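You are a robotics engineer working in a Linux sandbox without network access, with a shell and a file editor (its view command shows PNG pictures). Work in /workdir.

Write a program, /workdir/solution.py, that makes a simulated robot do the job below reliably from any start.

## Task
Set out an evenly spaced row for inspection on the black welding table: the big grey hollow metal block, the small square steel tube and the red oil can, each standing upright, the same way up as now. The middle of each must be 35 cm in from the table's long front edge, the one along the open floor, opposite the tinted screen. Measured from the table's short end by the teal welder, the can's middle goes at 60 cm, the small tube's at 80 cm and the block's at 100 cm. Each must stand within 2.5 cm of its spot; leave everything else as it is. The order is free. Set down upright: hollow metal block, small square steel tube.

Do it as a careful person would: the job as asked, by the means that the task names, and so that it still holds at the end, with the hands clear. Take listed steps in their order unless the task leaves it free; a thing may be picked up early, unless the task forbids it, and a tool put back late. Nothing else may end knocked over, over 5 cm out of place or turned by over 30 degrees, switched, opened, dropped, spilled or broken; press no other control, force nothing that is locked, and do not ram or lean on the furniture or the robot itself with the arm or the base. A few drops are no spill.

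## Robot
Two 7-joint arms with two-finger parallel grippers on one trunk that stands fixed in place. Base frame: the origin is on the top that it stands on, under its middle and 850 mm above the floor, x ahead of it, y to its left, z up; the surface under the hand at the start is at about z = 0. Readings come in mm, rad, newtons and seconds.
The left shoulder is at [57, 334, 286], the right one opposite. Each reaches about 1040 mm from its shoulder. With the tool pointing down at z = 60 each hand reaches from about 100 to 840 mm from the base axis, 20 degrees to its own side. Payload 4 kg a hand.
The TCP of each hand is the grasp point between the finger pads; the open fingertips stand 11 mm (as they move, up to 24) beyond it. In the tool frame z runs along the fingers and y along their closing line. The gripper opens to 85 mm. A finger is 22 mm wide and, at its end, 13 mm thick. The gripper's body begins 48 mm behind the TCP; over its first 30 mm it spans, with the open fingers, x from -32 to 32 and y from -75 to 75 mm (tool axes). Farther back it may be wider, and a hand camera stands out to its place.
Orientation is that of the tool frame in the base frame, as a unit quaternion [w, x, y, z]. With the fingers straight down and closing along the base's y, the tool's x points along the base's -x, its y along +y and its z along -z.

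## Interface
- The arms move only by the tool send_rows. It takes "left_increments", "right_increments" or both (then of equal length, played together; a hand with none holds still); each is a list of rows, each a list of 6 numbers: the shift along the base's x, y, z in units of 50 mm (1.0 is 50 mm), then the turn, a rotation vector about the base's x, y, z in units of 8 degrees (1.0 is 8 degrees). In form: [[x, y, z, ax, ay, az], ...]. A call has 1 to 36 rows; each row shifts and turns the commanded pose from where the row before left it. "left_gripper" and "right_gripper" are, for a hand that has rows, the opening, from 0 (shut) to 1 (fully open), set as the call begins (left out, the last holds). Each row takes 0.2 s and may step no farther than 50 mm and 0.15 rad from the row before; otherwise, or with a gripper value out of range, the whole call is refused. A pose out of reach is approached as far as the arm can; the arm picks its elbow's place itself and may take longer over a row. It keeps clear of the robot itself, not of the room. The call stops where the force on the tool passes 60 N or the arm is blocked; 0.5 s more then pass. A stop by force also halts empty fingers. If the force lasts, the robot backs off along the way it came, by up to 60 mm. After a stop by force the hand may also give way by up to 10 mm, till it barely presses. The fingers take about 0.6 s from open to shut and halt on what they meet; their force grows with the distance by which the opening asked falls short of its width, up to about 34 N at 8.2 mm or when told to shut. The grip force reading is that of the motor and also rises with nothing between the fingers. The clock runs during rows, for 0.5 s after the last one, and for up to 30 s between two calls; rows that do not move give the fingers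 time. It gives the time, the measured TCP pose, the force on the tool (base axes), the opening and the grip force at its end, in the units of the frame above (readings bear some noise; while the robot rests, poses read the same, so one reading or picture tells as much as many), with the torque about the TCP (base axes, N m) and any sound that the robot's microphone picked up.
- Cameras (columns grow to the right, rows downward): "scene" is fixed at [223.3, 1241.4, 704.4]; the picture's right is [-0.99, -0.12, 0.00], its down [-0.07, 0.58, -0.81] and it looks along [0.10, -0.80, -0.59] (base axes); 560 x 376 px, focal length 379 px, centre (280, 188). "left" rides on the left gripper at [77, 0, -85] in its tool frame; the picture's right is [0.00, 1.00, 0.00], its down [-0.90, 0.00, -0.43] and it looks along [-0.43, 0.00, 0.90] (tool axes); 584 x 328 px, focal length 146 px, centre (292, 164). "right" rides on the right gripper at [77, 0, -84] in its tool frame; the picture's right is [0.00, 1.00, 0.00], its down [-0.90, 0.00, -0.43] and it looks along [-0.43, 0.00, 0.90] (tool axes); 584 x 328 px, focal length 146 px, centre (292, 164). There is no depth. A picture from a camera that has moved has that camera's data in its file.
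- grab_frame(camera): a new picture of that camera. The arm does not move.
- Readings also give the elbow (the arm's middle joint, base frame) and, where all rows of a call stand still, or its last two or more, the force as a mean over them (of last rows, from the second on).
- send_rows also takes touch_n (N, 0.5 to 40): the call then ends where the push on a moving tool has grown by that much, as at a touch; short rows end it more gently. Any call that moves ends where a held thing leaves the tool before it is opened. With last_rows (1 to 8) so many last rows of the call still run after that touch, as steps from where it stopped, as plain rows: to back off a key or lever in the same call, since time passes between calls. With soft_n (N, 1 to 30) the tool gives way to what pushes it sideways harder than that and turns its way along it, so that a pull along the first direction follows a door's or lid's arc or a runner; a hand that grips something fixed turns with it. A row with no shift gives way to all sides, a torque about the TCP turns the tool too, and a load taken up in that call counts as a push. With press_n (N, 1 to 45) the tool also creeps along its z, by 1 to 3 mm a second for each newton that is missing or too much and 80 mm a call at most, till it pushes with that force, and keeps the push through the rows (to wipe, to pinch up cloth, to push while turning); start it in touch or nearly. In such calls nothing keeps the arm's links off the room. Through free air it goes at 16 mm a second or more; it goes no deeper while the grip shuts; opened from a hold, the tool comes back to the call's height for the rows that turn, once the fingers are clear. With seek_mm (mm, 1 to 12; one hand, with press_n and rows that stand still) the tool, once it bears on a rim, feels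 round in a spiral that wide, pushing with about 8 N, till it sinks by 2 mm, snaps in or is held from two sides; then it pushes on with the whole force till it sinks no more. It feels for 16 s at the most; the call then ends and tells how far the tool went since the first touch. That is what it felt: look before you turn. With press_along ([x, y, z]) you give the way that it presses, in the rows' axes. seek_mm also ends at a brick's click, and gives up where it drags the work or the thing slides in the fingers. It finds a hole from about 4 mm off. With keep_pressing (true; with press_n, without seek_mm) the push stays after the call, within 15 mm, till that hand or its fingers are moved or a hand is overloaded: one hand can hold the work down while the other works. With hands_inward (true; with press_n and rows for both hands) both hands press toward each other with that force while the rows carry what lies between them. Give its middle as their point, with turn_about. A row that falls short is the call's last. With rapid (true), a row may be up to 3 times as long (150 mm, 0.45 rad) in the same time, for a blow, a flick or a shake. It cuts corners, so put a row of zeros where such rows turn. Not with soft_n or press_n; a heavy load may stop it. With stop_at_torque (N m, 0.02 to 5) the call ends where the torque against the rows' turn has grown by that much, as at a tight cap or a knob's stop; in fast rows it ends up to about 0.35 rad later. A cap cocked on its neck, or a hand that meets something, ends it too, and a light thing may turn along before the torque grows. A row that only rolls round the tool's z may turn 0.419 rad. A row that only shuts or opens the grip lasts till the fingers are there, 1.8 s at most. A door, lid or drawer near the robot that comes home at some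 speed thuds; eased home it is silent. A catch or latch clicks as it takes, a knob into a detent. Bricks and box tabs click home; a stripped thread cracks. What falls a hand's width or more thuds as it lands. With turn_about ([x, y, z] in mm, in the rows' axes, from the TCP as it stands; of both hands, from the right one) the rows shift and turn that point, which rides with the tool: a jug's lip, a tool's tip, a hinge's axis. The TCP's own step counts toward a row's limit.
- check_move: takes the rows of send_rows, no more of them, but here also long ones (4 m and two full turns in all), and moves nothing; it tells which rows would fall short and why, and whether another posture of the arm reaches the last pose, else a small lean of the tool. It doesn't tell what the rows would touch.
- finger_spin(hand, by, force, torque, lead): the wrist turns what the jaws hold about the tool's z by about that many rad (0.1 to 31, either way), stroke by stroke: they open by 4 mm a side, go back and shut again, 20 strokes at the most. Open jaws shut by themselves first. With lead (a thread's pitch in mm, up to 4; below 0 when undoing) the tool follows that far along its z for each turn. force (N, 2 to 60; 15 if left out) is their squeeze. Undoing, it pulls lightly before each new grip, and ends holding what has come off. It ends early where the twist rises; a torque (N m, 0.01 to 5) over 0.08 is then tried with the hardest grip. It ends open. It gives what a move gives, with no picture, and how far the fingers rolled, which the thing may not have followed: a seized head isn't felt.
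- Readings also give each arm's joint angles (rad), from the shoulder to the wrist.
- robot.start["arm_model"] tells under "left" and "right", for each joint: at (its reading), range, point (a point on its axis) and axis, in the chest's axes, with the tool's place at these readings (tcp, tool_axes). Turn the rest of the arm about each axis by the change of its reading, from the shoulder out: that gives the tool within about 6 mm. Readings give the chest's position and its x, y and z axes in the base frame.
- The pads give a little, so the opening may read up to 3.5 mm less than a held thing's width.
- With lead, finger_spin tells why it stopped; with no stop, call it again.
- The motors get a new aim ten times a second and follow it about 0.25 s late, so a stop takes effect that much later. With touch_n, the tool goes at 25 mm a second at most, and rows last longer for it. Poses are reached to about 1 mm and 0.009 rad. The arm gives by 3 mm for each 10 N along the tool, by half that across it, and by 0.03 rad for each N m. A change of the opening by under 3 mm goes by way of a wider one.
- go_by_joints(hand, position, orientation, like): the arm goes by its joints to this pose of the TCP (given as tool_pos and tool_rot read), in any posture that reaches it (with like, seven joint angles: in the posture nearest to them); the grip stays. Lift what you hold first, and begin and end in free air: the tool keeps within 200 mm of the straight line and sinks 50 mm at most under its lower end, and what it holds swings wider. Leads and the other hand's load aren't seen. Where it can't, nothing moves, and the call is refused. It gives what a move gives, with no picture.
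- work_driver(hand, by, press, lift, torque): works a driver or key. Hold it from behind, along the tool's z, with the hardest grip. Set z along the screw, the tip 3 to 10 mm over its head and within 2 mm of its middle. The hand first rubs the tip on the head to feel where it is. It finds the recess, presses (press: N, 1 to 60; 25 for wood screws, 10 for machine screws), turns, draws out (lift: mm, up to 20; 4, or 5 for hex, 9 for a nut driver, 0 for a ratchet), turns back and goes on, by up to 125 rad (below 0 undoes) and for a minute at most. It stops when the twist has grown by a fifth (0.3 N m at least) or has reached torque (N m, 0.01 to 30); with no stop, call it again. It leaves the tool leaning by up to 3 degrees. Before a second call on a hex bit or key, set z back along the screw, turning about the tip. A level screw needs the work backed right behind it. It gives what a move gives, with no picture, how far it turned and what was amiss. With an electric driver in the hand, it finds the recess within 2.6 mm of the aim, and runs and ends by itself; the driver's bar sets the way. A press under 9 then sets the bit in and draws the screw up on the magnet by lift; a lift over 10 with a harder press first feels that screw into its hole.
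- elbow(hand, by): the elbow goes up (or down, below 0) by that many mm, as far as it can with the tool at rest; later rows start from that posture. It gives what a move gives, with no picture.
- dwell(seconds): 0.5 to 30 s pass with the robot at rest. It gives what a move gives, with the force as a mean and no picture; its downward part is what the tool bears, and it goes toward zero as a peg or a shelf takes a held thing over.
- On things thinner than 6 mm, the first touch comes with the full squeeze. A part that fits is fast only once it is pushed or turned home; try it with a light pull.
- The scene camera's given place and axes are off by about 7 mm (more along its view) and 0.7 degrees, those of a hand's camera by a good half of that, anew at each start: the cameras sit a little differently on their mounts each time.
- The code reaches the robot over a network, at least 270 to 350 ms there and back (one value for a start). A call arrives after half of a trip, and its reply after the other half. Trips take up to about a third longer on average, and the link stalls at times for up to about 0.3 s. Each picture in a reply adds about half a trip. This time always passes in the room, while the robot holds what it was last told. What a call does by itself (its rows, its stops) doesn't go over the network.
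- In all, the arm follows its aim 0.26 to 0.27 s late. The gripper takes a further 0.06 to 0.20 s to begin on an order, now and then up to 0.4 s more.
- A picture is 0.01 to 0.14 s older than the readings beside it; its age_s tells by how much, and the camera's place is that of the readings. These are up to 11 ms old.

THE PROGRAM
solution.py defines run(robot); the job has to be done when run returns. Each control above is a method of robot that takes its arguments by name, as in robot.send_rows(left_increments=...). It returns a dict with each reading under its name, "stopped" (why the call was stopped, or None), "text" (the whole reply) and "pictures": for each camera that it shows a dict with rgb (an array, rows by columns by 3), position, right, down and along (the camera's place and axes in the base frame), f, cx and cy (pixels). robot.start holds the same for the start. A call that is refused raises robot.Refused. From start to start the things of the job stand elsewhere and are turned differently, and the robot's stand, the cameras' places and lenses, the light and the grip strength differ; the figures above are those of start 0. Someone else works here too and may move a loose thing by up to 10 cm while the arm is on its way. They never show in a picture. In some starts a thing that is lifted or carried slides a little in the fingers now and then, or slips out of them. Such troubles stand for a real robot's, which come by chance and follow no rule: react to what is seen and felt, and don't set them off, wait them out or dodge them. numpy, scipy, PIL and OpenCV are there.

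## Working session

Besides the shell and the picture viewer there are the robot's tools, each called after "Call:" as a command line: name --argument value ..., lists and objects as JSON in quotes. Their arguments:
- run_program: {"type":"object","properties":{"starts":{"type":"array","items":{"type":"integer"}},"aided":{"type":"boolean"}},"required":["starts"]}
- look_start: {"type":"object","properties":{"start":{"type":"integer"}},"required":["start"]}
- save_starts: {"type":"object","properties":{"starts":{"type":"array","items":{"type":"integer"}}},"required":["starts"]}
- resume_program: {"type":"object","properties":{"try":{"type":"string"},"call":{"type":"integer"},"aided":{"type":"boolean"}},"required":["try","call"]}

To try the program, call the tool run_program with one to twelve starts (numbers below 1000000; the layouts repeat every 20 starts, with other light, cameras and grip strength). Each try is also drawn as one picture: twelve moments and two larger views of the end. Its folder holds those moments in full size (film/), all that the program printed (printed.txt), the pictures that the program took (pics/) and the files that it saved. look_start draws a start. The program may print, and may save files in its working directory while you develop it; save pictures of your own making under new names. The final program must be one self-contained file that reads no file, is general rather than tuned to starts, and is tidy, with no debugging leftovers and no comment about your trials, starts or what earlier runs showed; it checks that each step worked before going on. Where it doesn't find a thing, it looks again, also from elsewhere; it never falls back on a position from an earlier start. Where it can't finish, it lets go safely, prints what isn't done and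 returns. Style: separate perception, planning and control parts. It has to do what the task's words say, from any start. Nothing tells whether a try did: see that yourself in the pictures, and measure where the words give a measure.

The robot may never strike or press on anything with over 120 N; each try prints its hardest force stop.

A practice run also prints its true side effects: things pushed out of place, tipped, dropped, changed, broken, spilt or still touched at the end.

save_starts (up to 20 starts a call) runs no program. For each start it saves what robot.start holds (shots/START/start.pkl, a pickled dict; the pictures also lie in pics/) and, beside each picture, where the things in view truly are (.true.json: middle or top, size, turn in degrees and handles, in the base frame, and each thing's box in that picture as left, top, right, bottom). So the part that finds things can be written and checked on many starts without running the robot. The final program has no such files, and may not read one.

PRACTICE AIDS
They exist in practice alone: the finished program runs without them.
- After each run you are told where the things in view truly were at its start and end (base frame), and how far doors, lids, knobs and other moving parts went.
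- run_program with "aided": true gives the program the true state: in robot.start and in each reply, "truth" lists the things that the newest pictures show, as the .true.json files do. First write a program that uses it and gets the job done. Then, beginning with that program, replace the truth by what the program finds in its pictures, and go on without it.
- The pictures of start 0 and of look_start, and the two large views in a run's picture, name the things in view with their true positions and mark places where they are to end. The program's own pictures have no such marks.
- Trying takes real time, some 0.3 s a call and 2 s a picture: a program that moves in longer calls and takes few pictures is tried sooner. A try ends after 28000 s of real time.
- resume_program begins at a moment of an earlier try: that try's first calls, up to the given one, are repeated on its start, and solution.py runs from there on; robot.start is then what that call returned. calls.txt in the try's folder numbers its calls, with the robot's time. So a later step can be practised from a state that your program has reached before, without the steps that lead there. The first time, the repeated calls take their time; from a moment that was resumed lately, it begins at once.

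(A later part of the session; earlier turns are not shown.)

View /workdir/dev/hands.png

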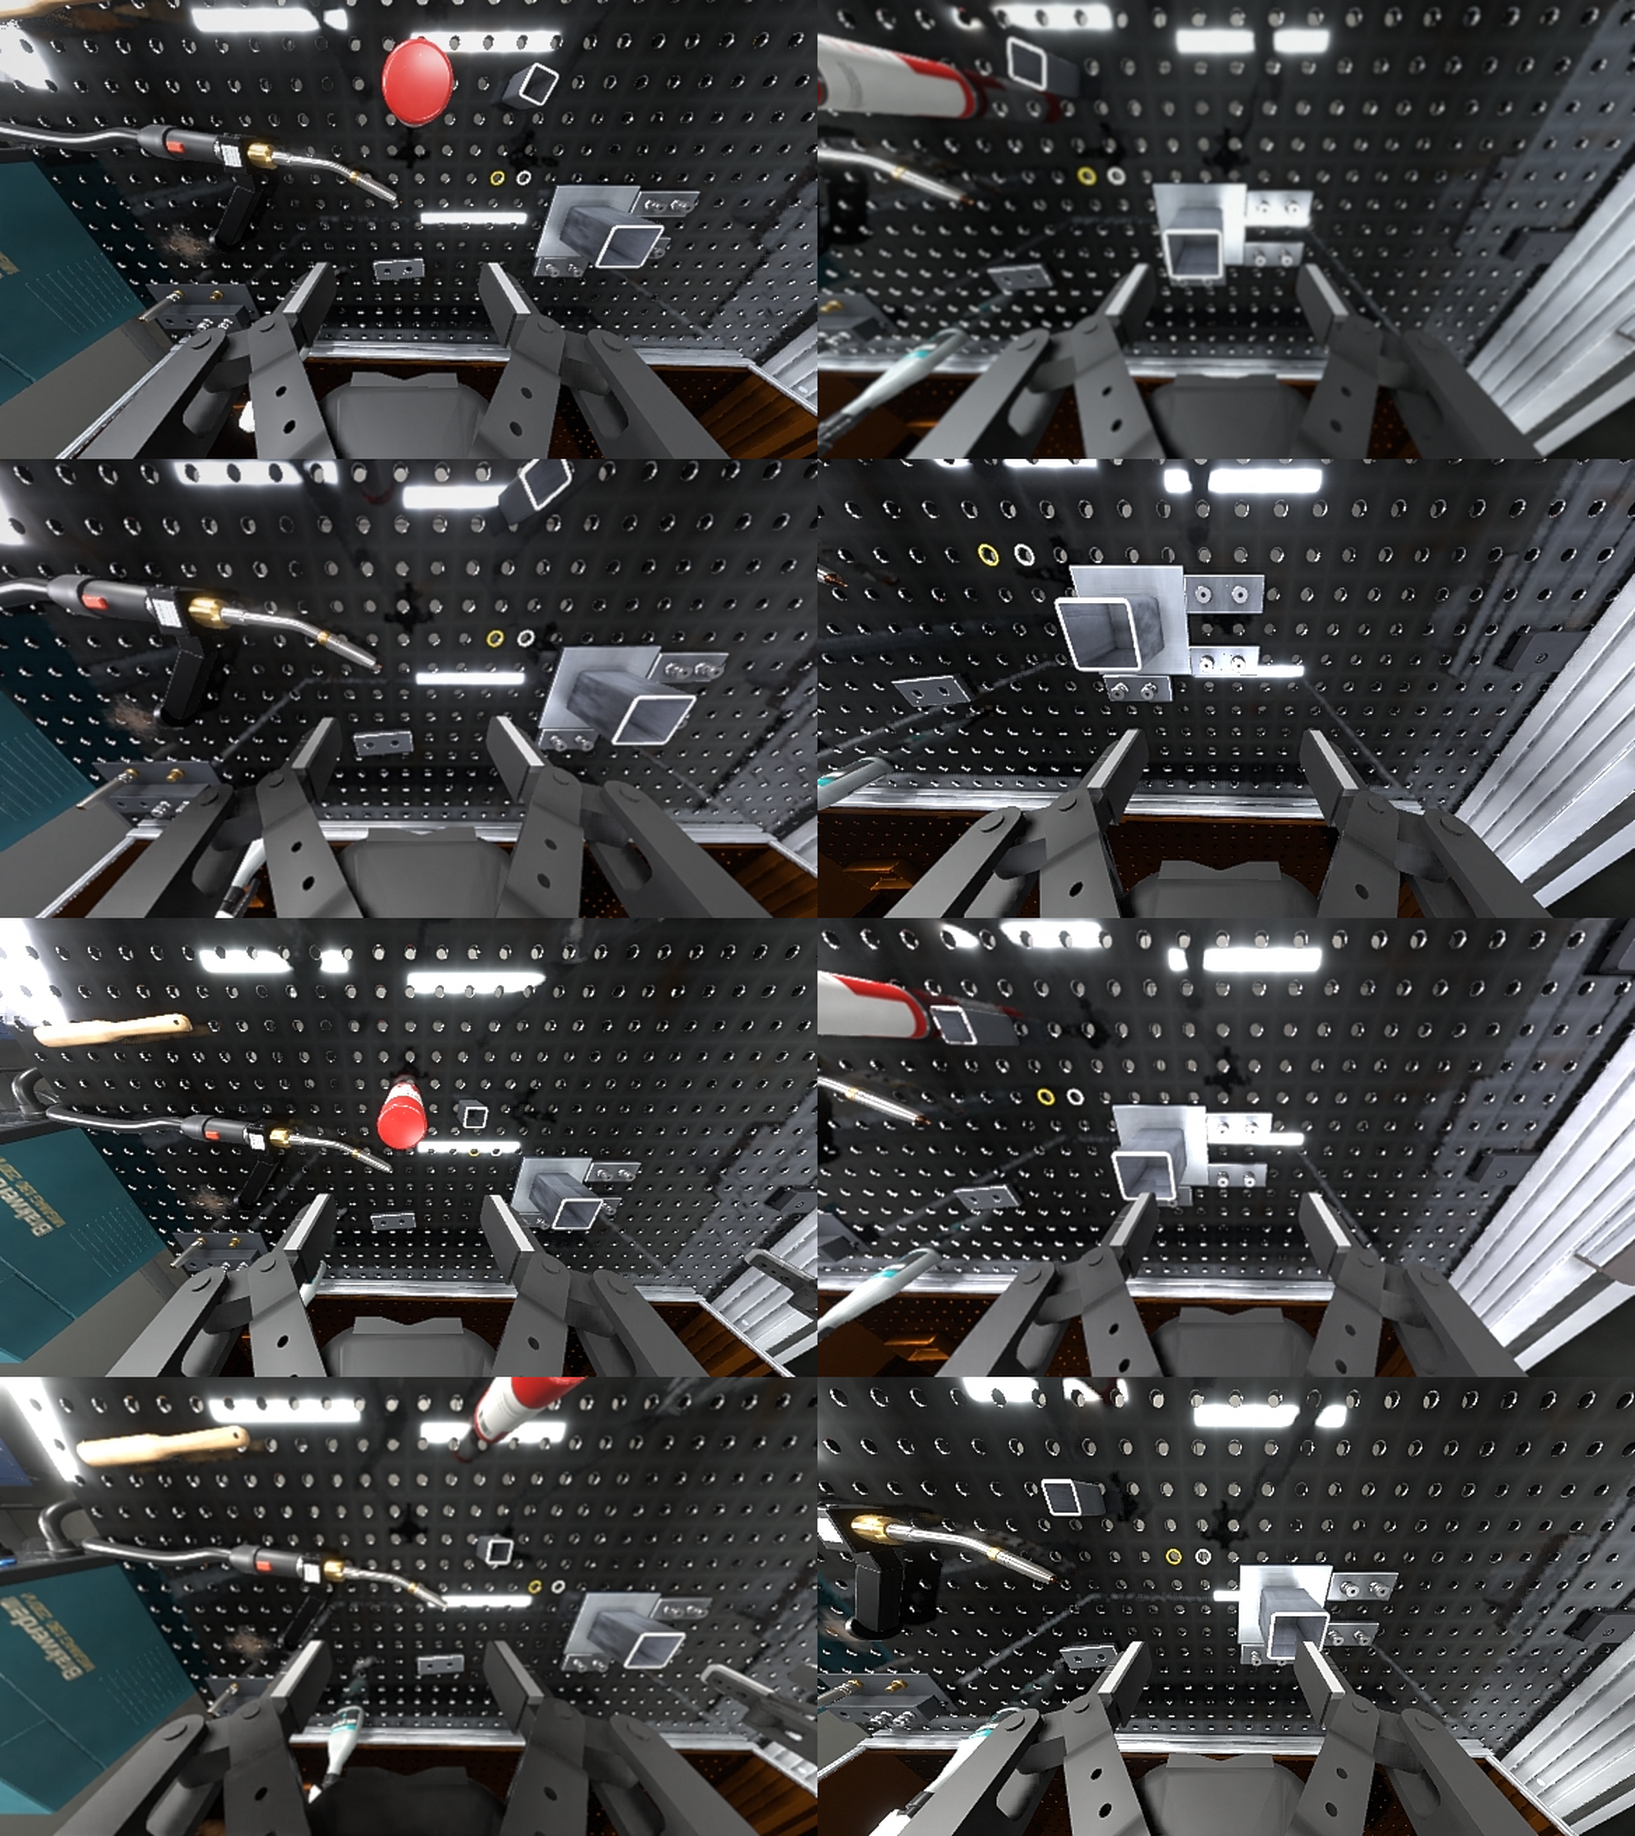

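```bash
cd /workdir; cat > solution.py <<'E'
import numpy as np, pickle
from scipy.spatial.transform import Rotation as Rot
def quat(q): return Rot.from_quat([q[1],q[2],q[3],q[0]])
DOWN=quat([0,0,1,0])
def down(yaw): return Rot.from_euler('z',yaw,degrees=True)*DOWN
class R:
    def __init__(s,robot): s.r=robot; s.st=robot.start; s.n=0; s.log=[]
    def pose(s,h): return np.array(s.st[h+'_tool_pos']),quat(s.st[h+'_tool_rot'])
    def move(s,h,p,R,step=35,**kw):
        p0,R0=s.pose(h); d=np.array(p)-p0; w=(R*R0.inv()).as_rotvec()
        n=int(max(1,np.ceil(np.linalg.norm(d)/step),np.ceil(np.linalg.norm(w)/0.13)))
        row=list(d/n/50)+list(np.degrees(w)/n/8)
        print('check',s.r.check_move(**{h+'_increments':[row]*min(n,36)})['text'][:300] if s.n<2 else '')
        while n>0:
            s.st=s.r.send_rows(**{h+'_increments':[row]*min(n,36)},**kw); n-=36
        if s.n<1: print(s.st['text'], list(s.st.keys()), list(s.st['pictures'].keys()))
        s.n+=1
        p1,R1=s.pose(h)
        print(h,'->',np.round(p),'err',np.round(p1-p,1),np.round(np.degrees((R1*R.inv()).magnitude()),2),s.st['stopped'],s.st[h+'_joint angles'],s.st[h+'_elbow'],s.st['time_s'])
    def look(s,c):
        r=s.r.grab_frame(camera=c); s.log.append((c,r)); return r
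def run(robot):
    r=R(robot)
    r.move('right',[400,-300,380],down(0)); x=r.look('right'); print(x['text'],list(x.keys()))
    r.move('right',[300,-580,380],down(0)); r.look('right')
    r.move('right',[250,-650,380],down(-90)); r.look('right'); r.look('scene')
    r.move('right',[400,-350,380],down(-90)); r.look('right')
    r.move('right',[300,-50,380],down(90)); r.look('right')
    r.move('right',[400,-350,380],down(0))
    r.move('left',[300,100,380],down(-90)); r.look('left')
    r.move('left',[350,100,380],down(0)); r.look('left')
    r.move('left',[350,400,380],down(90)); r.look('left')
    r.move('left',[350,400,380],down(170)); r.look('left')
    pickle.dump(r.log,open('log.pkl','wb'))
E
```

```text
(no output)
```

Call:
run_program --starts '[0]' --aided true

```text
start 0: the program ran to its end; ended at 41 s after 22 calls; force stops 0; side effects: none; picture: runs/003_start0/film.png
truly, at the start (base frame, mm): hollow metal block middle [542.0, 241.0, 56.0], turned -90.0 degrees; welding table middle top [250.0, 360.0, 0.0], turned -90.0 degrees; small square tube middle [313.0, 58.0, 30.0], turned 159.0 degrees; penetrating oil can middle [330.0, -110.0, 81.0], turned -90.0 degrees; welding table tool side top [520.0, -440.0, 0.0], turned -90.0 degrees; lid middle [330.0, -110.0, 153.0], turned -90.0 degrees; knurled fixture pin middle [500.0, 350.0, 9.0], turned -19.0 degrees; flat fixture stop middle [500.0, 378.0, 6.0], turned -90.0 degrees; steel base plate middle [544.0, 242.0, 4.0], turned -90.0 degrees; knurled fixture pin middle [500.0, 400.0, 9.0], turned -90.0 degrees; gas nozzle middle [463.0, -178.0, 27.0], turned -30.0 degrees; knurled fixture pin middle [600.0, 350.0, 9.0], turned 18.0 degrees; flat fixture stop middle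 [600.0, 378.0, 6.0], turned -90.0 degrees; knurled fixture pin middle [600.0, 400.0, 9.0], turned -53.0 degrees; knurled fixture pin middle [650.0, 250.0, 9.0], turned -16.0 degrees; flat fixture stop middle [650.0, 228.0, 6.0], turned -90.0 degrees
truly, at the end (base frame, mm): hollow metal block middle [542.0, 241.0, 56.0], turned -90.0 degrees; welding table middle top [250.0, 360.0, 0.0], turned -90.0 degrees; small square tube middle [313.0, 58.0, 30.0], turned 159.0 degrees; penetrating oil can middle [330.0, -110.0, 81.0], turned -90.0 degrees; welding table tool side top [520.0, -440.0, 0.0], turned -90.0 degrees; lid middle [330.0, -110.0, 153.0], turned -90.0 degrees; torch trigger middle [389.0, -485.0, 53.0], slid to -0.0 (shut 0.0, open 3.0); welding torch middle [499.0, -383.0, 27.0], turned -30.0 degrees; knurled fixture pin middle [500.0, 400.0, 9.0], turned -90.0 degrees; knurled fixture pin middle [500.0, 350.0, 9.0], turned -19.0 degrees; gas nozzle middle [463.0, -178.0, 27.0], turned -30.0 degrees; flat fixture stop middle [500.0, 378.0, 6.0], turned -90.0 degrees; knurled fixture pin middle [600.0, 400.0, 9.0], turned -53.0 degrees; knurled fixture pin middle [600.0, 350.0, 9.0], turned 18.0 degrees; flat fixture stop middle [600.0, 378.0, 6.0], turned -90.0 degrees
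truly, parts that move: torch trigger slides from 0 (shut) to 3 (open) mm: -0 at the start, -0 to -0 on the way, -0 at the end
 85.4
left_grip_force: 0.0
left_joint angles: [-0.663, 0.51, -1.166, 1.655, 0.483, 1.304, 2.553]
left_elbow: [211.9, 461.2, 657.9]
right_tool_pos: [401.1, -302.0, 381.6]
right_tool_rot: [0.001, 0.0, 1.0, 0.001]
right_contact_force: [0.1, 0.2, 0.2]
right_ft_torque: [0.0, 0.01, 0.03]
right_opening: 85.0
right_grip_force: 0.1
right_joint angles: [-0.349, 0.087, -0.471, 1.538, 0.038, 1.524, 3.019]
right_elbow: [88.9, -348.2, 707.0]
right joints allow a turn about the tool's z of: [6.109, 0.0]
chest position: [-0.2, 0.0, 285.7]
chest axes: [[1.0, -0.0001, 0.0], [0.0001, 1.0, 0.0], [0.0, 0.0, 1.0]] ['stopped', 'text', 'time_s', 'left_tool_pos', 'left_tool_rot', 'left_contact_force', 'left_ft_torque', 'left_opening', 'left_grip_force', 'left_joint angles', 'left_elbow', 'right_tool_pos', 'right_tool_rot', 'right_contact_force', 'right_ft_torque', 'right_opening', 'right_grip_force', 'right_joint angles', 'right_elbow', "right joints allow a turn about the tool's z of", 'chest position', 'chest axes', 'truth', 'pictures'] []
right -> [ 400 -300  380] err [ 1.1 -2.   1.6] 0.16 None [-0.349, 0.087, -0.471, 1.538, 0.038, 1.524, 3.019] [88.9, -348.2, 707.0] 2.5
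taken ['stopped', 'text', 'taken', 'truth', 'pictures']
check every row is in reach
right -> [ 300 -580  380] err [-1.5  1.2  0.2] 0.41 None [-1.744, 0.75, -1.937, 1.522, 0.721, 1.85, 3.07] [-3.2, -605.3, 598.4] 6.9
check 
right -> [ 250 -650  380] err [ 0.8 -1.2 -1.5] 0.54 None [-1.957, 0.508, -1.524, 1.442, 0.511, 1.67, 2.059] [-25.4, -512.5, 656.7] 10.9
check 
right -> [ 400 -350  380] err [ 1.   0.6 -1.2] 0.26 None [-1.101, 0.269, -1.34, 1.529, 0.262, 1.555, 1.335] [100.7, -429.0, 690.5] 14.9
check 
right -> [300 -50 380] err [0.7 2.8 0.2] 0.85 None [-0.01, 0.723, -1.812, 1.438, 0.716, 1.836, 3.067] [335.3, -344.3, 601.6] 21.4
check 
right -> [ 400 -350  380] err [-1.6 -3.  -0.1] 0.53 None [-1.065, 0.665, -1.869, 1.539, 0.651, 1.778, 2.412] [169.5, -558.2, 619.2] 25.4
check 
left -> [300 100 380] err [ 0.9 -0.1 -0.8] 0.23 None [-0.204, 0.74, -1.958, 1.553, 0.702, 1.841, 3.06] [331.2, 401.6, 599.9] 28.9
check 
left -> [350 100 380] err [-0.4 -0.4  1. ] 0.26 None [-0.269, 0.454, -1.47, 1.447, 0.452, 1.642, 1.984] [231.7, 387.5, 665.1] 32.8
check 
left -> [350 400 380] err [-0.8  0.8  0. ] 0.16 None [-1.648, 0.295, -1.758, 1.635, 0.29, 1.562, 1.452] [36.5, 444.6, 689.3] 36.9
check 
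left -> [350 400 380] err [ 0.7 -1.4 -0.3] 0.29 None [-1.967, 0.04, -1.742, 1.634, 0.044, 1.518, 0.396] [43.4, 333.4, 705.4] 40.5
```

```bash
cd /workdir; ls -R runs/003_start0 | head -80; head -c 1500 runs/003_start0/printed.txt; cat runs/003_start0/calls.txt | cut -c1-200 | head -12
python3 - <<'E'
from PIL import Image
import glob
fs=sorted(glob.glob('/workdir/runs/003_start0/pics/*.png'))
fs=[f for f in fs if not f.split('/')[-1].startswith('000')]
print(fs)
W=Image.new('RGB',(584*2,376*5))
for i,f in enumerate(fs[:10]):
    W.paste(Image.open(f),((i%2)*584,(i//2)*335))
W=W.crop((0,0,584*2,335*5))
W.save(f'/workdir/dev/a.png')
E
```

```text
runs/003_start0:
calls.txt
film
film.png
log.pkl
pics
printed.txt
solution.py

runs/003_start0/film:
00_0s.png
01_7s.png
02_7s.png
03_12s.png
04_12s.png
05_22s.png
06_22s.png
07_29s.png
08_29s.png
09_37s.png
10_37s.png
11_41s.png

runs/003_start0/pics:
000_left.json
000_left.png
000_right.json
000_right.png
000_scene.json
000_scene.png
003_right.json
003_right.png
007_right.json
007_right.png
009_right.json
009_right.png
010_scene.json
010_scene.png
012_right.json
012_right.png
015_right.json
015_right.png
019_left.json
019_left.png
021_left.json
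021_left.png
024_left.json
024_left.png
026_left.json
026_left.png
check every row is in reach
time_s: 2.5
left_tool_pos: [461.2, 286.8, 266.3]
left_tool_rot: [0.0, 0.0, 1.0, 0.0]
left_contact_force: [0.9, -0.1, 0.3]
left_ft_torque: [-0.02, -0.07, -0.01]
left_opening: 85.4
left_grip_force: 0.0
left_joint angles: [-0.663, 0.51, -1.166, 1.655, 0.483, 1.304, 2.553]
left_elbow: [211.9, 461.2, 657.9]
right_tool_pos: [401.1, -302.0, 381.6]
right_tool_rot: [0.001, 0.0, 1.0, 0.001]
right_contact_force: [0.1, 0.2, 0.2]
right_ft_torque: [0.0, 0.01, 0.03]
right_opening: 85.0
right_grip_force: 0.1
right_joint angles: [-0.349, 0.087, -0.471, 1.538, 0.038, 1.524, 3.019]
right_elbow: [88.9, -348.2, 707.0]
right joints allow a turn about the tool's z of: [6.109, 0.0]
chest position: [-0.2, 0.0, 285.7]
chest axes: [[1.0, -0.0001, 0.0], [0.0001, 1.0, 0.0], [0.0, 0.0, 1.0]] ['stopped', 'text', 'time_s', 'left_tool_pos', 'left_tool_rot', 'left_contact_force', 'left_ft_torque', 'left_opening', 'left_grip_force', 'left_joint angles', 'left_elbow', 'right_tool_pos', 'right_tool_rot', 'right_contact_force', 'right_ft_torque', 'right_opening', 'right_grip_force', 'right_joint angles', 'right_elbow', "right joints allow a turn about the tool's z of", 'chest position', 'chest axes', 'truth', 'pictures'] []
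right -> [ 400 -300  380] err [ 1.1 -2.   1.6] 0.16 None [-0.349, 0.087, -0.471, 1.538, 0.038, 1.524, 3.019] [88.9, -348.2, 707.0] 2.5
taken ['stopped', 'text', 'taken', 'truth', 'pictures']
check every row is in reach
right -> [ 300 -580  380] err [-1.5  1.2  0.2] 1 0.2 s check_move
2 2.5 s send_rows
3 2.8 s grab_frame
4 3.4 s check_move
5 6.9 s send_rows
6 7.2 s grab_frame
7 10.9 s send_rows
8 11.3 s grab_frame
9 11.8 s grab_frame
10 14.9 s send_rows
11 15.2 s grab_frame
12 21.4 s send_rows
['/workdir/runs/003_start0/pics/003_right.png', '/workdir/runs/003_start0/pics/007_right.png', '/workdir/runs/003_start0/pics/009_right.png', '/workdir/runs/003_start0/pics/010_scene.png', '/workdir/runs/003_start0/pics/012_right.png', '/workdir/runs/003_start0/pics/015_right.png', '/workdir/runs/003_start0/pics/019_left.png', '/workdir/runs/003_start0/pics/021_left.png', '/workdir/runs/003_start0/pics/024_left.png', '/workdir/runs/003_start0/pics/026_left.png']
```

View /workdir/dev/a.png

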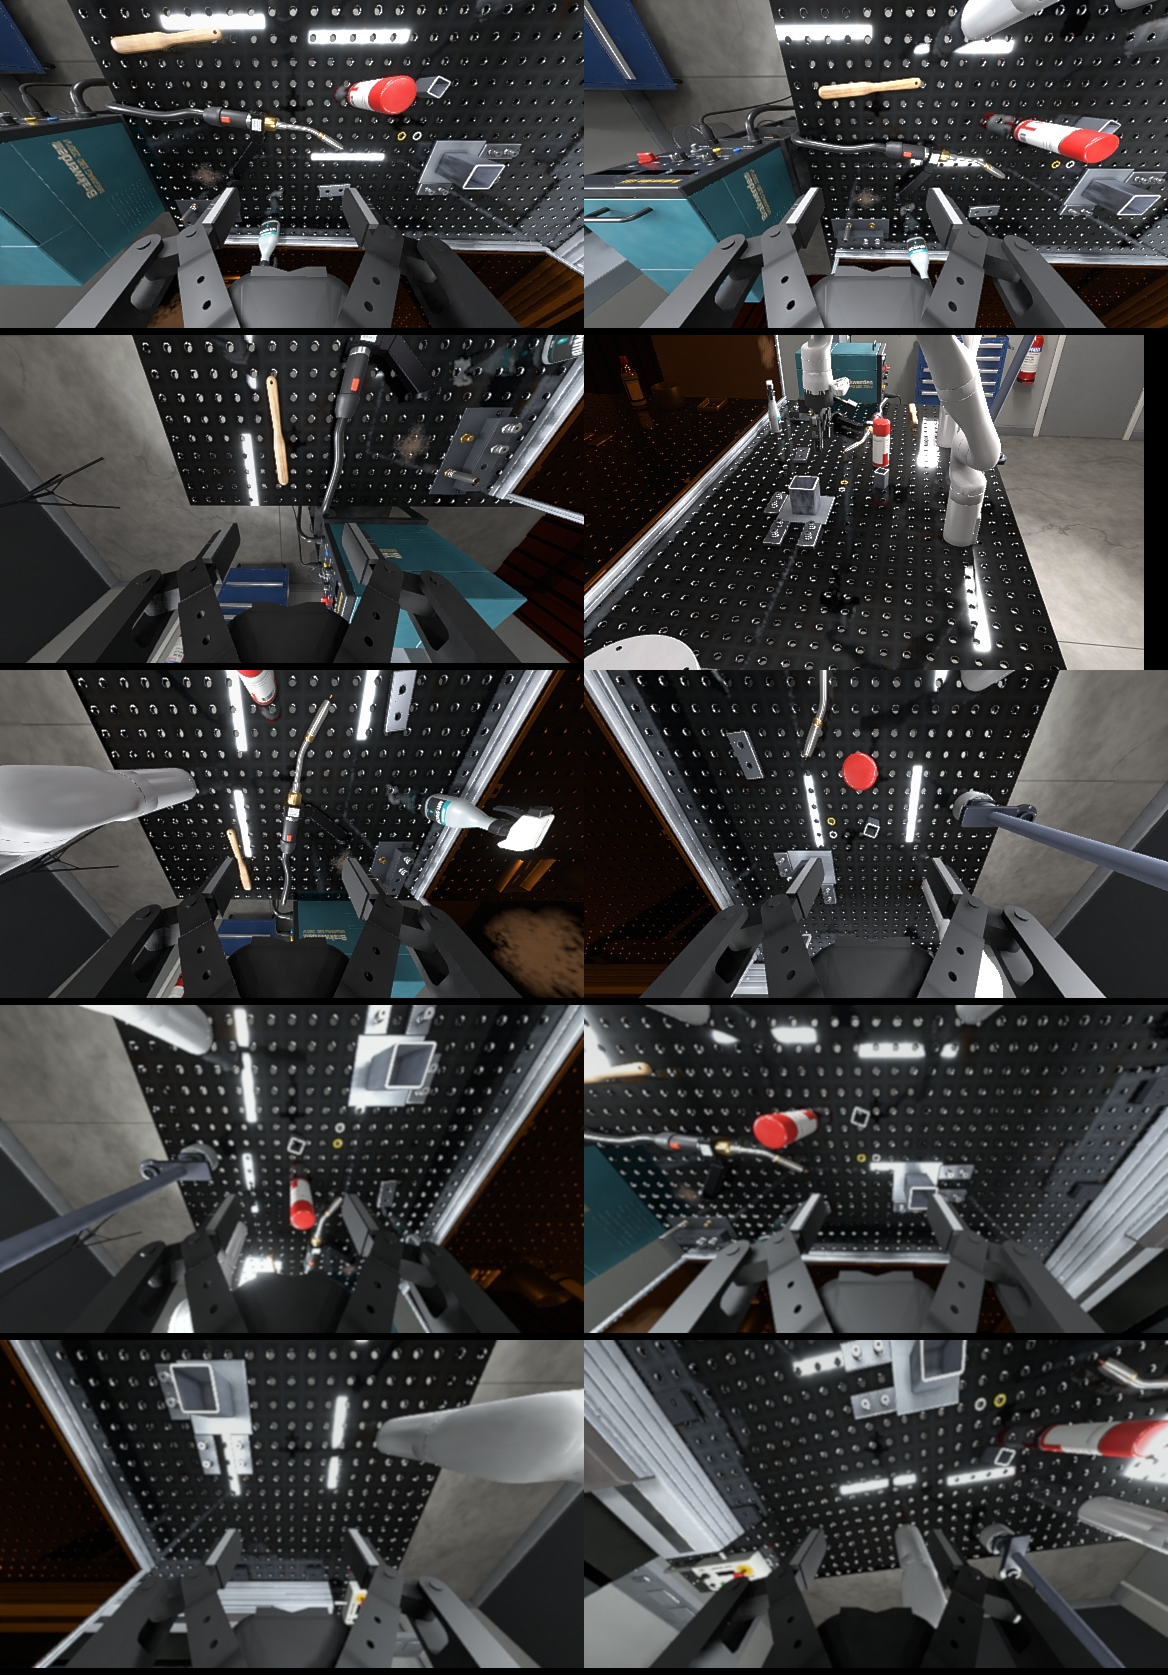

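View /workdir/runs/003_start0/film.png

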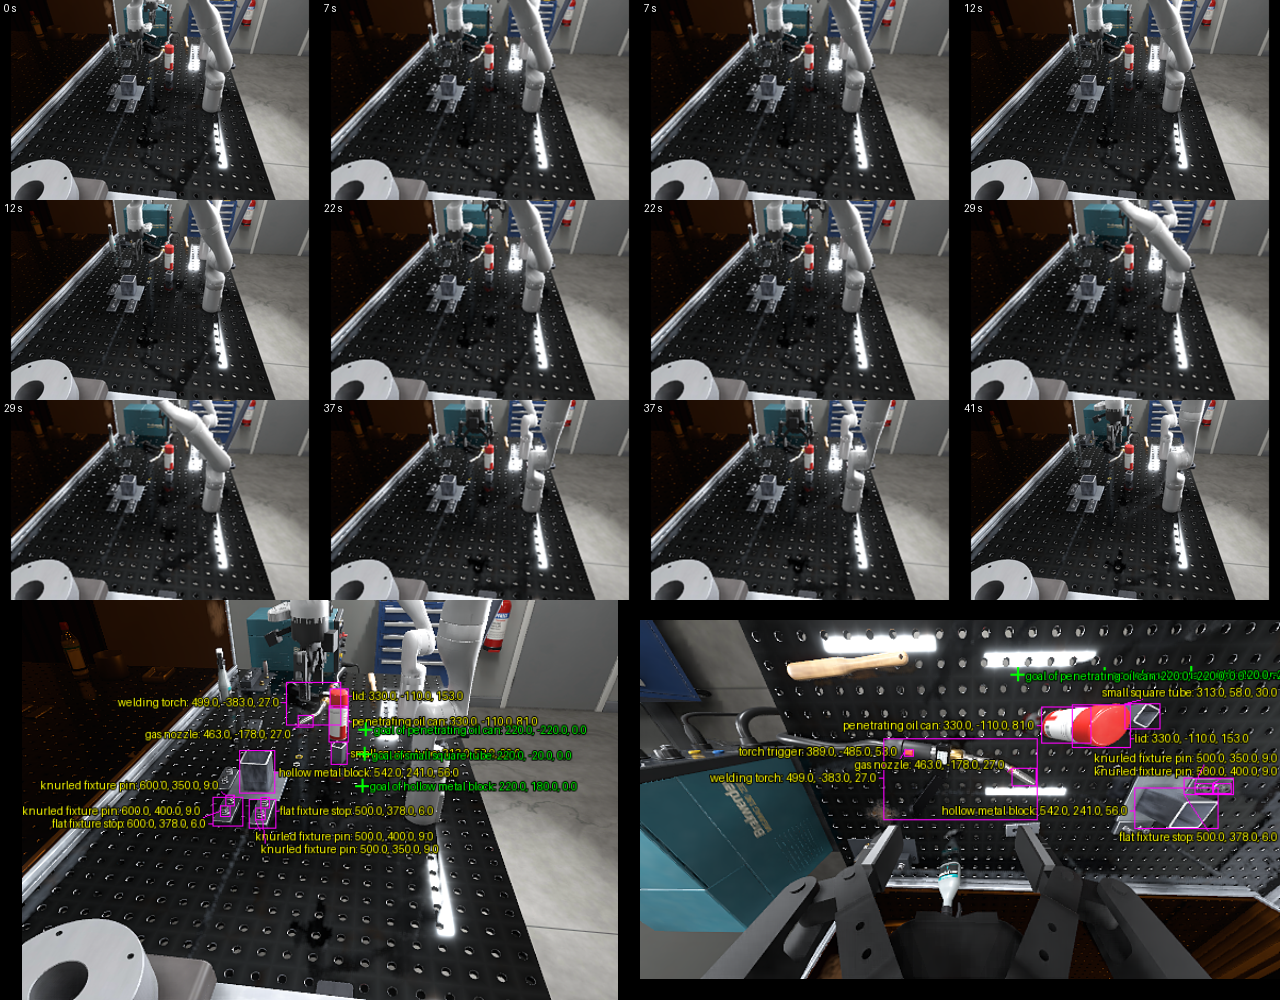

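```bash
cd /workdir; cat > dev/util.py <<'E'
import numpy as np, cv2, json, pickle, glob, os
from PIL import Image
def load(f):
    p=json.load(open(f[:-4]+'.json')); p={k:(np.array(v) if isinstance(v,list) else v) for k,v in p.items()}
    p['rgb']=np.array(Image.open(f).convert('RGB')); return p
def project(p,P):
    d=np.asarray(P,float)-p['position']; z=d@p['along']
    zz=np.where(z>1,z,np.nan)
    return p['cx']+p['f']*(d@p['right'])/zz, p['cy']+p['f']*(d@p['down'])/zz
def ray(p,u,v):
    return p['along']+p['right']*(u-p['cx'])/p['f']+p['down']*(v-p['cy'])/p['f']
def back(p,u,v,z):
    r=ray(p,u,v); return p['position']+r*(z-p['position'][2])/r[2]
def rect(p,x0,x1,y0,y1,z,res):
    X,Y=np.meshgrid(np.arange(x0,x1,res),np.arange(y0,y1,res),indexing='ij')
    u,v=project(p,np.stack([X,Y,np.full(X.shape,z)],-1))
    return cv2.remap(p['rgb'],np.nan_to_num(u-0.5,nan=-9).astype('f'),np.nan_to_num(v-0.5,nan=-9).astype('f'),cv2.INTER_CUBIC)
def tile(ims,n,f):
    h=max(i.shape[0] for i in ims); w=max(i.shape[1] for i in ims)
    W=np.zeros(((len(ims)+n-1)//n*h,n*w,3),np.uint8)
    for k,i in enumerate(ims):
        if i.ndim==2: i=np.dstack([i]*3)
        W[k//n*h:k//n*h+i.shape[0],k%n*w:k%n*w+i.shape[1]]=i
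    Image.fromarray(W).save(f)
E
python3 - <<'E'
import sys; sys.path.insert(0,'/workdir/dev')
from util import *
ims=[]
for n in ['003_right','007_right','009_right','015_right']:
    p=load(f'/workdir/runs/003_start0/pics/{n}.png')
    im=rect(p,-300,900,-1000,600,0,2.0).copy()
    for (x,y) in [(-130,-820),(220,-220),(220,-20),(220,180),(-130,0),(0,0),(300,-820)]:
        cv2.circle(im,(int((y+1000)/2),int((x+300)/2)),3,(0,255,0),-1)
    ims.append(im)
tile(ims,2,'/workdir/dev/a.png')
E
```

```text
(no output)
```

View /workdir/dev/a.png

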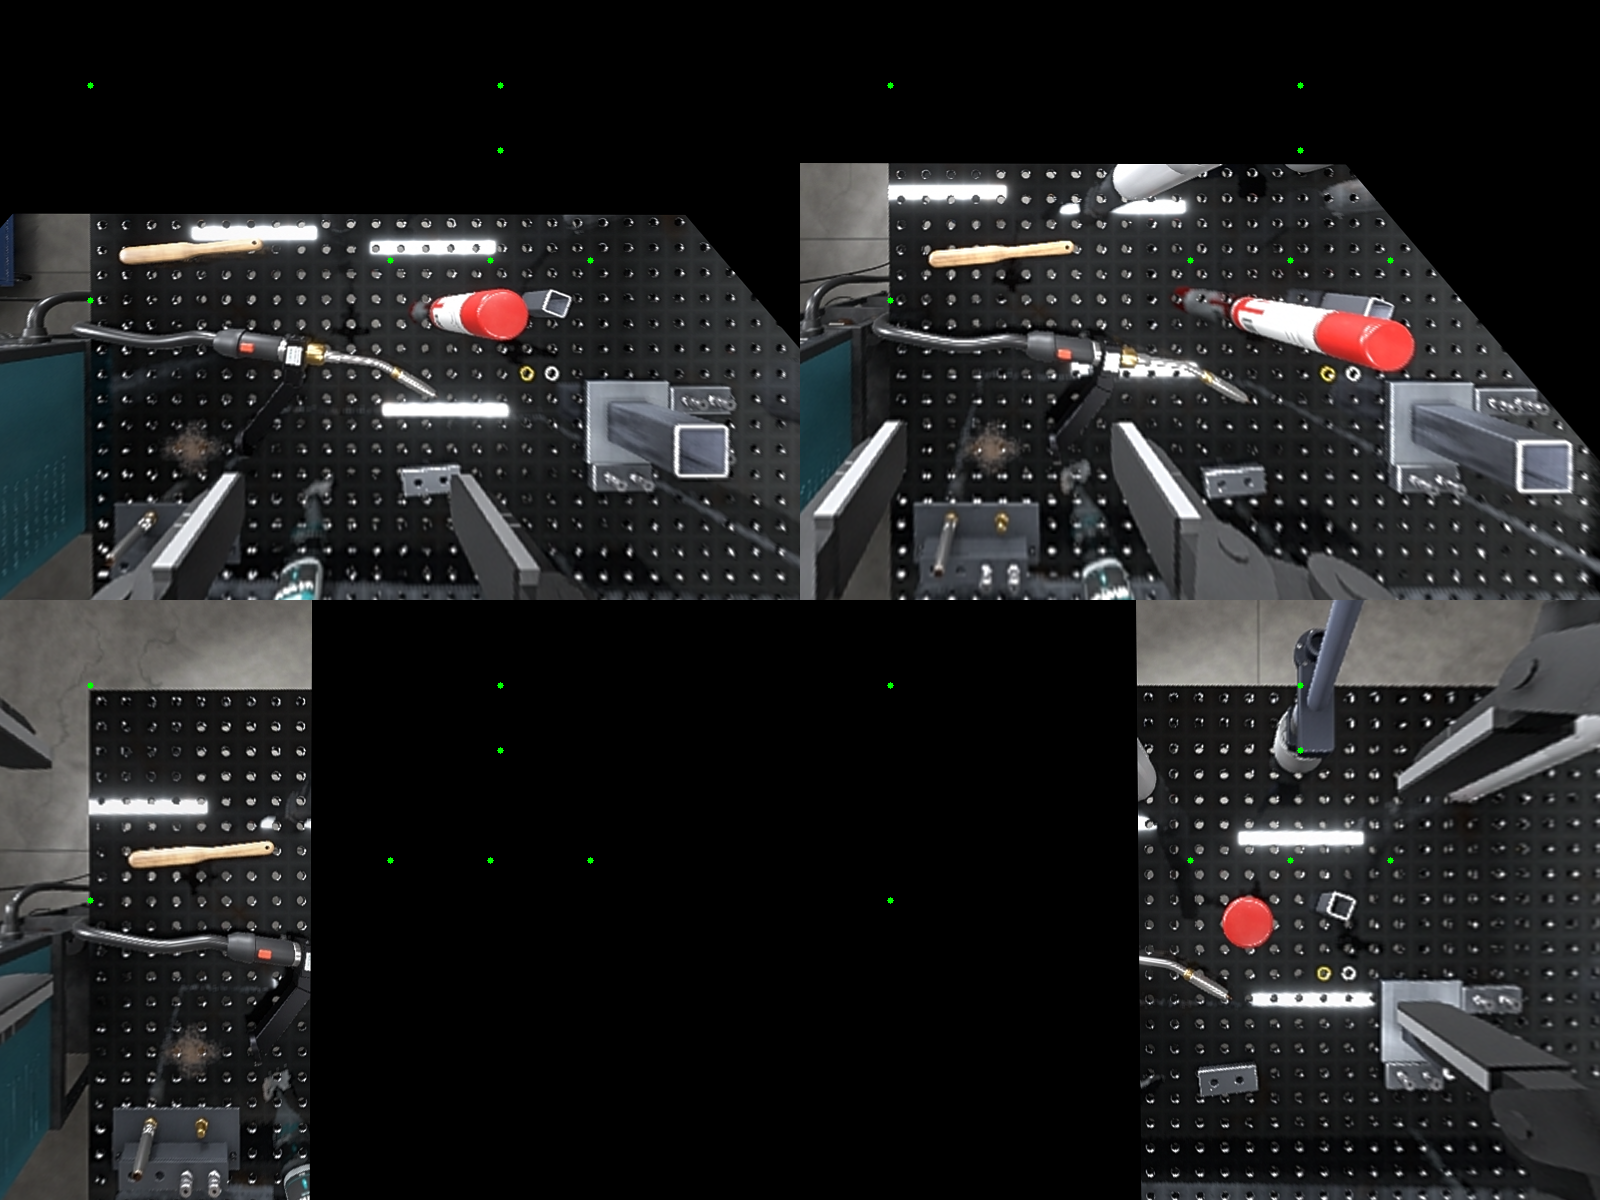

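```bash
cd /workdir; cat > dev/lib.py <<'E'
import numpy as np, pickle
from scipy.spatial.transform import Rotation as Rot
np.set_printoptions(suppress=True,precision=1,linewidth=200)
def quat(q): return Rot.from_quat([q[1],q[2],q[3],q[0]])
DOWN=quat([0,0,1,0])
def down(yaw,tilt=0): return Rot.from_euler('z',yaw,degrees=True)*Rot.from_euler('y',-tilt,degrees=True)*DOWN
class R:
    def __init__(s,robot):
        s.r=robot; s.st=robot.start; s.log=[]; s.truth=robot.start.get('truth')
        s.cmd={h:s.pose(h) for h in ('left','right')}
    def pose(s,h): return np.array(s.st[h+'_tool_pos']),quat(s.st[h+'_tool_rot'])
    def rep(s,h,tag=''):
        p,R=s.cmd[h]; p1,R1=s.pose(h)
        print(tag,h,'->',np.round(p),'err',p1-p,np.round(np.degrees((R1*R.inv()).magnitude()),2),s.st['stopped'],'F',s.st[h+'_contact_force'],'T',s.st[h+'_ft_torque'],'op',s.st[h+'_opening'],s.st[h+'_grip_force'],'q',s.st[h+'_joint angles'],s.st['time_s'])
    def move(s,h,p,R=None,step=35,grip=None,**kw):
        p0,R0=s.cmd[h]; R=R0 if R is None else R
        p=np.array(p,float); d=p-p0; w=(R*R0.inv()).as_rotvec()
        n=int(max(1,np.ceil(np.linalg.norm(d)/step),np.ceil(np.linalg.norm(w)/0.13)))
        row=list(d/n/50)+list(np.degrees(w)/n/8)
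        if grip is not None: kw[h+'_gripper']=grip
        s.cmd[h]=(p,R)
        while n>0:
            s.st=s.r.send_rows(**{h+'_increments':[row]*min(n,36)},**kw); n-=36
            if s.st['stopped']: break
        s.rep(h)
        if s.st['stopped']: print(s.st['text'][:400]); s.cmd[h]=s.pose(h)
        if 'sound' in s.st['text']: print([l for l in s.st['text'].split('\n') if 'sound' in l])
    def grip(s,h,g): s.move(h,s.cmd[h][0],grip=g)
    def dwell(s,h,t=0.5): s.st=s.r.dwell(seconds=t); s.rep(h,'dwell')
    def look(s,c):
        r=s.r.grab_frame(camera=c); s.truth=r.get('truth'); return r
    def thing(s,n):
        tr=s.truth['things'] if isinstance(s.truth,dict) else s.truth
        for t in tr:
            if t['name']==n: return t
    def show(s):
        for n in ('hollow metal block','small square tube','penetrating oil can','lid'):
            t=s.thing(n)
            if t: print('   TRUE',n,t['centre'],t['yaw'],t['tilt'])
E
cat dev/lib.py > solution.py; cat >> solution.py <<'E'
def run(robot):
    r=R(robot); L='left'
    print(type(r.truth))
    r.move('right',[400,-450,330],down(-60)); r.dwell('right')
    # can, side view
    r.move(L,[330,100,300],down(0)); r.dwell(L); r.dwell(L); r.look(L); r.show()
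    c=r.thing('penetrating oil can')['centre']
    r.move(L,[c[0],c[1],260],down(0)); r.dwell(L); r.look(L); r.show()
    r.move(L,[c[0],c[1],205],down(0)); r.dwell(L); r.look(L)
    r.move(L,[c[0],c[1],110],touch_n=4); r.look(L); r.look('right')
    p=r.cmd[L][0]
    r.move(L,p+[0,0,4]); r.grip(L,0); r.dwell(L); r.look(L); r.look('right'); r.show()
    r.move(L,p+[0,0,60],step=15); r.dwell(L); r.look(L); r.look('right'); r.show()
    r.move(L,[220,-220,p[2]+60],step=20); r.dwell(L); r.look(L); r.show()
    r.move(L,[220,-220,p[2]+12],step=15); r.move(L,[220,-220,p[2]-5],touch_n=3); r.dwell(L)
    r.grip(L,1); r.move(L,[220,-220,280]); r.look(L); r.show()
    # tube
    r.move(L,[330,50,280]); r.look(L); t=r.thing('small square tube'); c=t['centre']; y=t['yaw']%90
    r.move(L,[c[0],c[1],140],down(y)); r.dwell(L); r.look(L)
    r.move(L,[c[0],c[1],85]); r.dwell(L); r.look(L)
    r.move(L,[c[0],c[1],35],step=15); r.grip(L,0); r.dwell(L); r.look(L)
    r.move(L,[c[0],c[1],90],step=15); r.dwell(L); r.look(L); r.show()
    r.move(L,[220,-20,90],step=20); r.dwell(L); r.look(L); r.show()
    r.move(L,[220,-20,45],step=15); r.move(L,[220,-20,28],touch_n=3); r.dwell(L)
    r.grip(L,1); r.move(L,[220,-20,250]); r.look(L); r.show()
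    # block
    r.move(L,[520,240,250],down(90)); r.look(L); t=r.thing('hollow metal block'); c=t['centre']
    r.move(L,[c[0],c[1],200],down(90)); r.dwell(L); r.look(L)
    r.move(L,[c[0],c[1],200],down(180,0)); r.dwell(L); r.look(L)
    r.move(L,[c[0],c[1],130],down(180,15)); r.dwell(L); r.look(L)
    r.move(L,[c[0],c[1],80],touch_n=5); r.look(L); r.grip(L,0); r.dwell(L); r.look(L); r.show()
    r.move(L,[c[0],c[1],130],step=15); r.dwell(L); r.look(L); r.show()
    r.move(L,[220,180,130],down(137,15),step=20); r.dwell(L); r.look(L); r.show()
    r.move(L,[220,180,82],step=15); r.move(L,[220,180,62],touch_n=8); r.dwell(L)
    r.grip(L,1); r.move(L,[220,180,130],step=15);r.move(L,[220,180,250]); r.look(L); r.show()
E
```

```text
(no output)
```

Call:
run_program --starts '[0]' --aided true

```text
start 0: the program ran to its end; ended at 124 s after 86 calls; force stops 0; side effects: small tube tipped; picture: runs/004_start0/film.png
truly, at the start (base frame, mm): hollow metal block middle [542.0, 241.0, 56.0], turned -90.0 degrees; welding table middle top [250.0, 360.0, 0.0], turned -90.0 degrees; small square tube middle [313.0, 58.0, 30.0], turned 159.0 degrees; penetrating oil can middle [330.0, -110.0, 81.0], turned -90.0 degrees; welding table tool side top [520.0, -440.0, 0.0], turned -90.0 degrees; lid middle [330.0, -110.0, 153.0], turned -90.0 degrees; knurled fixture pin middle [500.0, 350.0, 9.0], turned -19.0 degrees; flat fixture stop middle [500.0, 378.0, 6.0], turned -90.0 degrees; steel base plate middle [544.0, 242.0, 4.0], turned -90.0 degrees; knurled fixture pin middle [500.0, 400.0, 9.0], turned -90.0 degrees; gas nozzle middle [463.0, -178.0, 27.0], turned -30.0 degrees; knurled fixture pin middle [600.0, 350.0, 9.0], turned 18.0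 degrees; flat fixture stop middle [600.0, 378.0, 6.0], turned -90.0 degrees; knurled fixture pin middle [600.0, 400.0, 9.0], turned -53.0 degrees; knurled fixture pin middle [650.0, 250.0, 9.0], turned -16.0 degrees; flat fixture stop middle [650.0, 228.0, 6.0], turned -90.0 degrees
truly, at the end (base frame, mm): hollow metal block middle [228.0, 178.0, 48.0], turned -131.0 degrees; welding table middle top [250.0, 360.0, 0.0], turned -90.0 degrees; small square tube middle [220.0, 85.0, 20.0], turned -29.0 degrees; penetrating oil can middle [219.0, -219.0, 81.0], turned -90.0 degrees; welding table tool side top [520.0, -440.0, 0.0], turned -90.0 degrees; torch trigger middle [389.0, -485.0, 53.0], slid to -0.0 (shut 0.0, open 3.0); welding torch middle [499.0, -383.0, 27.0], turned -30.0 degrees; lid middle [219.0, -219.0, 153.0], turned -90.0 degrees; wire brush middle [210.0, -600.0, 20.0], turned -85.0 degrees; knurled fixture pin middle [500.0, 350.0, 9.0], turned -19.0 degrees; steel base plate middle [544.0, 242.0, 4.0], turned -90.0 degrees; gas nozzle middle [463.0, -178.0, 27.0], turned -30.0 degrees; flat fixture stop middle [500.0, 378.0, 6.0], turned -90.0 degrees; knurled fixture pin middle [500.0, 400.0, 9.0], turned -90.0 degrees
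truly, parts that move: torch trigger slides from 0 (shut) to 3 (open) mm: -0 at the start, -0 to -0 on the way, -0 at the end
43.0, 241.0, 107.0] -90.0 0
   TRUE small square tube [223.0, 106.0, 20.0] -25.0 90
   TRUE penetrating oil can [219.0, -219.0, 81.0] -90.0 0
 left -> [220. 180. 130.] err [ 2.6 -0.5  0.6] 0.16 None F [-0.5, 1.0, -9.6] T [0.04, 0.03, -0.01] op 80.0 33.5 q [0.52, 0.316, -0.276, 2.231, 0.096, 0.873, -0.117] 111.5
dwell left -> [220. 180. 130.] err [2.3 0.2 0.6] 0.17 None F [0.1, 0.2, -8.7] T [0.01, -0.03, -0.03] op 80.0 34.1 q [0.522, 0.314, -0.276, 2.234, 0.099, 0.871, -0.119] 112.9
   TRUE hollow metal block [222.0, 180.0, 107.0] -133.0 0
   TRUE small square tube [223.0, 106.0, 20.0] -25.0 90
   TRUE penetrating oil can [219.0, -219.0, 81.0] -90.0 0
   TRUE lid [219.0, -219.0, 153.0] -90.0 0
 left -> [220. 180.  82.] err [ 5.4 -0.2 16. ] 2.99 None F [1.6, 10.8, 36.9] T [-1.87, 0.35, -0.02] op 85.5 33.2 q [0.475, 0.384, -0.281, 2.295, 0.106, 0.707, -0.08] 115.6
 left -> [220. 180.  62.] err [ 5.8 -0.2 36.9] 4.35 stopped in row 1 (left hand): the force on the tool changed by as much as was asked; the commanded pose now lies on the row's line, as far along as the tool got F [-1.1, 0.7, 5.4] T [-0.65, 0.22, -0.06] op 83.3 32.7 q [0.438, 0.377, -0.298, 2.302, 0.091, 0.696, -0.037] 116.9
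time_s: 116.9
left_tool_pos: [225.8, 179.8, 98.9]
left_tool_rot: [-0.013, 0.922, -0.372, -0.109]
left_contact_force: [-1.1, 0.7, 5.4]
left_ft_torque: [-0.65, 0.22, -0.06]
left_opening: 83.3
left_grip_force: 32.7
left_joint angles: [0.438, 0.377, -0.298, 2.302, 0.091, 0.696, -0.037]
left_elbow: [202.9, 270.1, 677.9]
right_tool_pos: [398.7, -450.9, 330.6]
right_tool_rot: [0.001, 0.499, 0.866, -0.002
dwell left -> [226. 180.  99.] err [-0.5  0.2 -0.1] 0.38 None F [-1.1, 0.4, 4.2] T [-0.7, 0.16, -0.1] op 82.9 32.4 q [0.44, 0.374, -0.297, 2.307, 0.089, 0.691, -0.042] 118.3
 left -> [226. 180.  99.] err [-0.8  0.   1.6] 0.38 None F [0.6, -0.1, -0.3] T [0.01, 0.01, -0.02] op 85.2 0.0 q [0.433, 0.37, -0.302, 2.307, 0.086, 0.695, -0.033] 120.4
 left -> [220. 180. 130.] err [-1.2  0.4 -2.4] 0.95 None F [-0.5, 0.0, 0.8] T [0.0, 0.02, 0.02] op 85.2 0.1 q [0.445, 0.288, -0.316, 2.281, 0.065, 0.805, -0.045] 121.9
 left -> [220. 180. 250.] err [-1.4  1.8 -2.9] 1.11 None F [0.4, -0.7, -0.2] T [-0.01, 0.03, -0.01] op 85.2 0.1 q [0.386, 0.042, -0.328, 2.056, -0.021, 1.267, 0.051] 123.5
   TRUE hollow metal block [228.0, 178.0, 48.0] -131.0 0
   TRUE small square tube [220.0, 85.0, 20.0] -29.0 90
   TRUE penetrating oil can [219.0, -219.0, 81.0] -90.0 0
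   TRUE lid [219.0, -219.0, 153.0] -90.0 0
```

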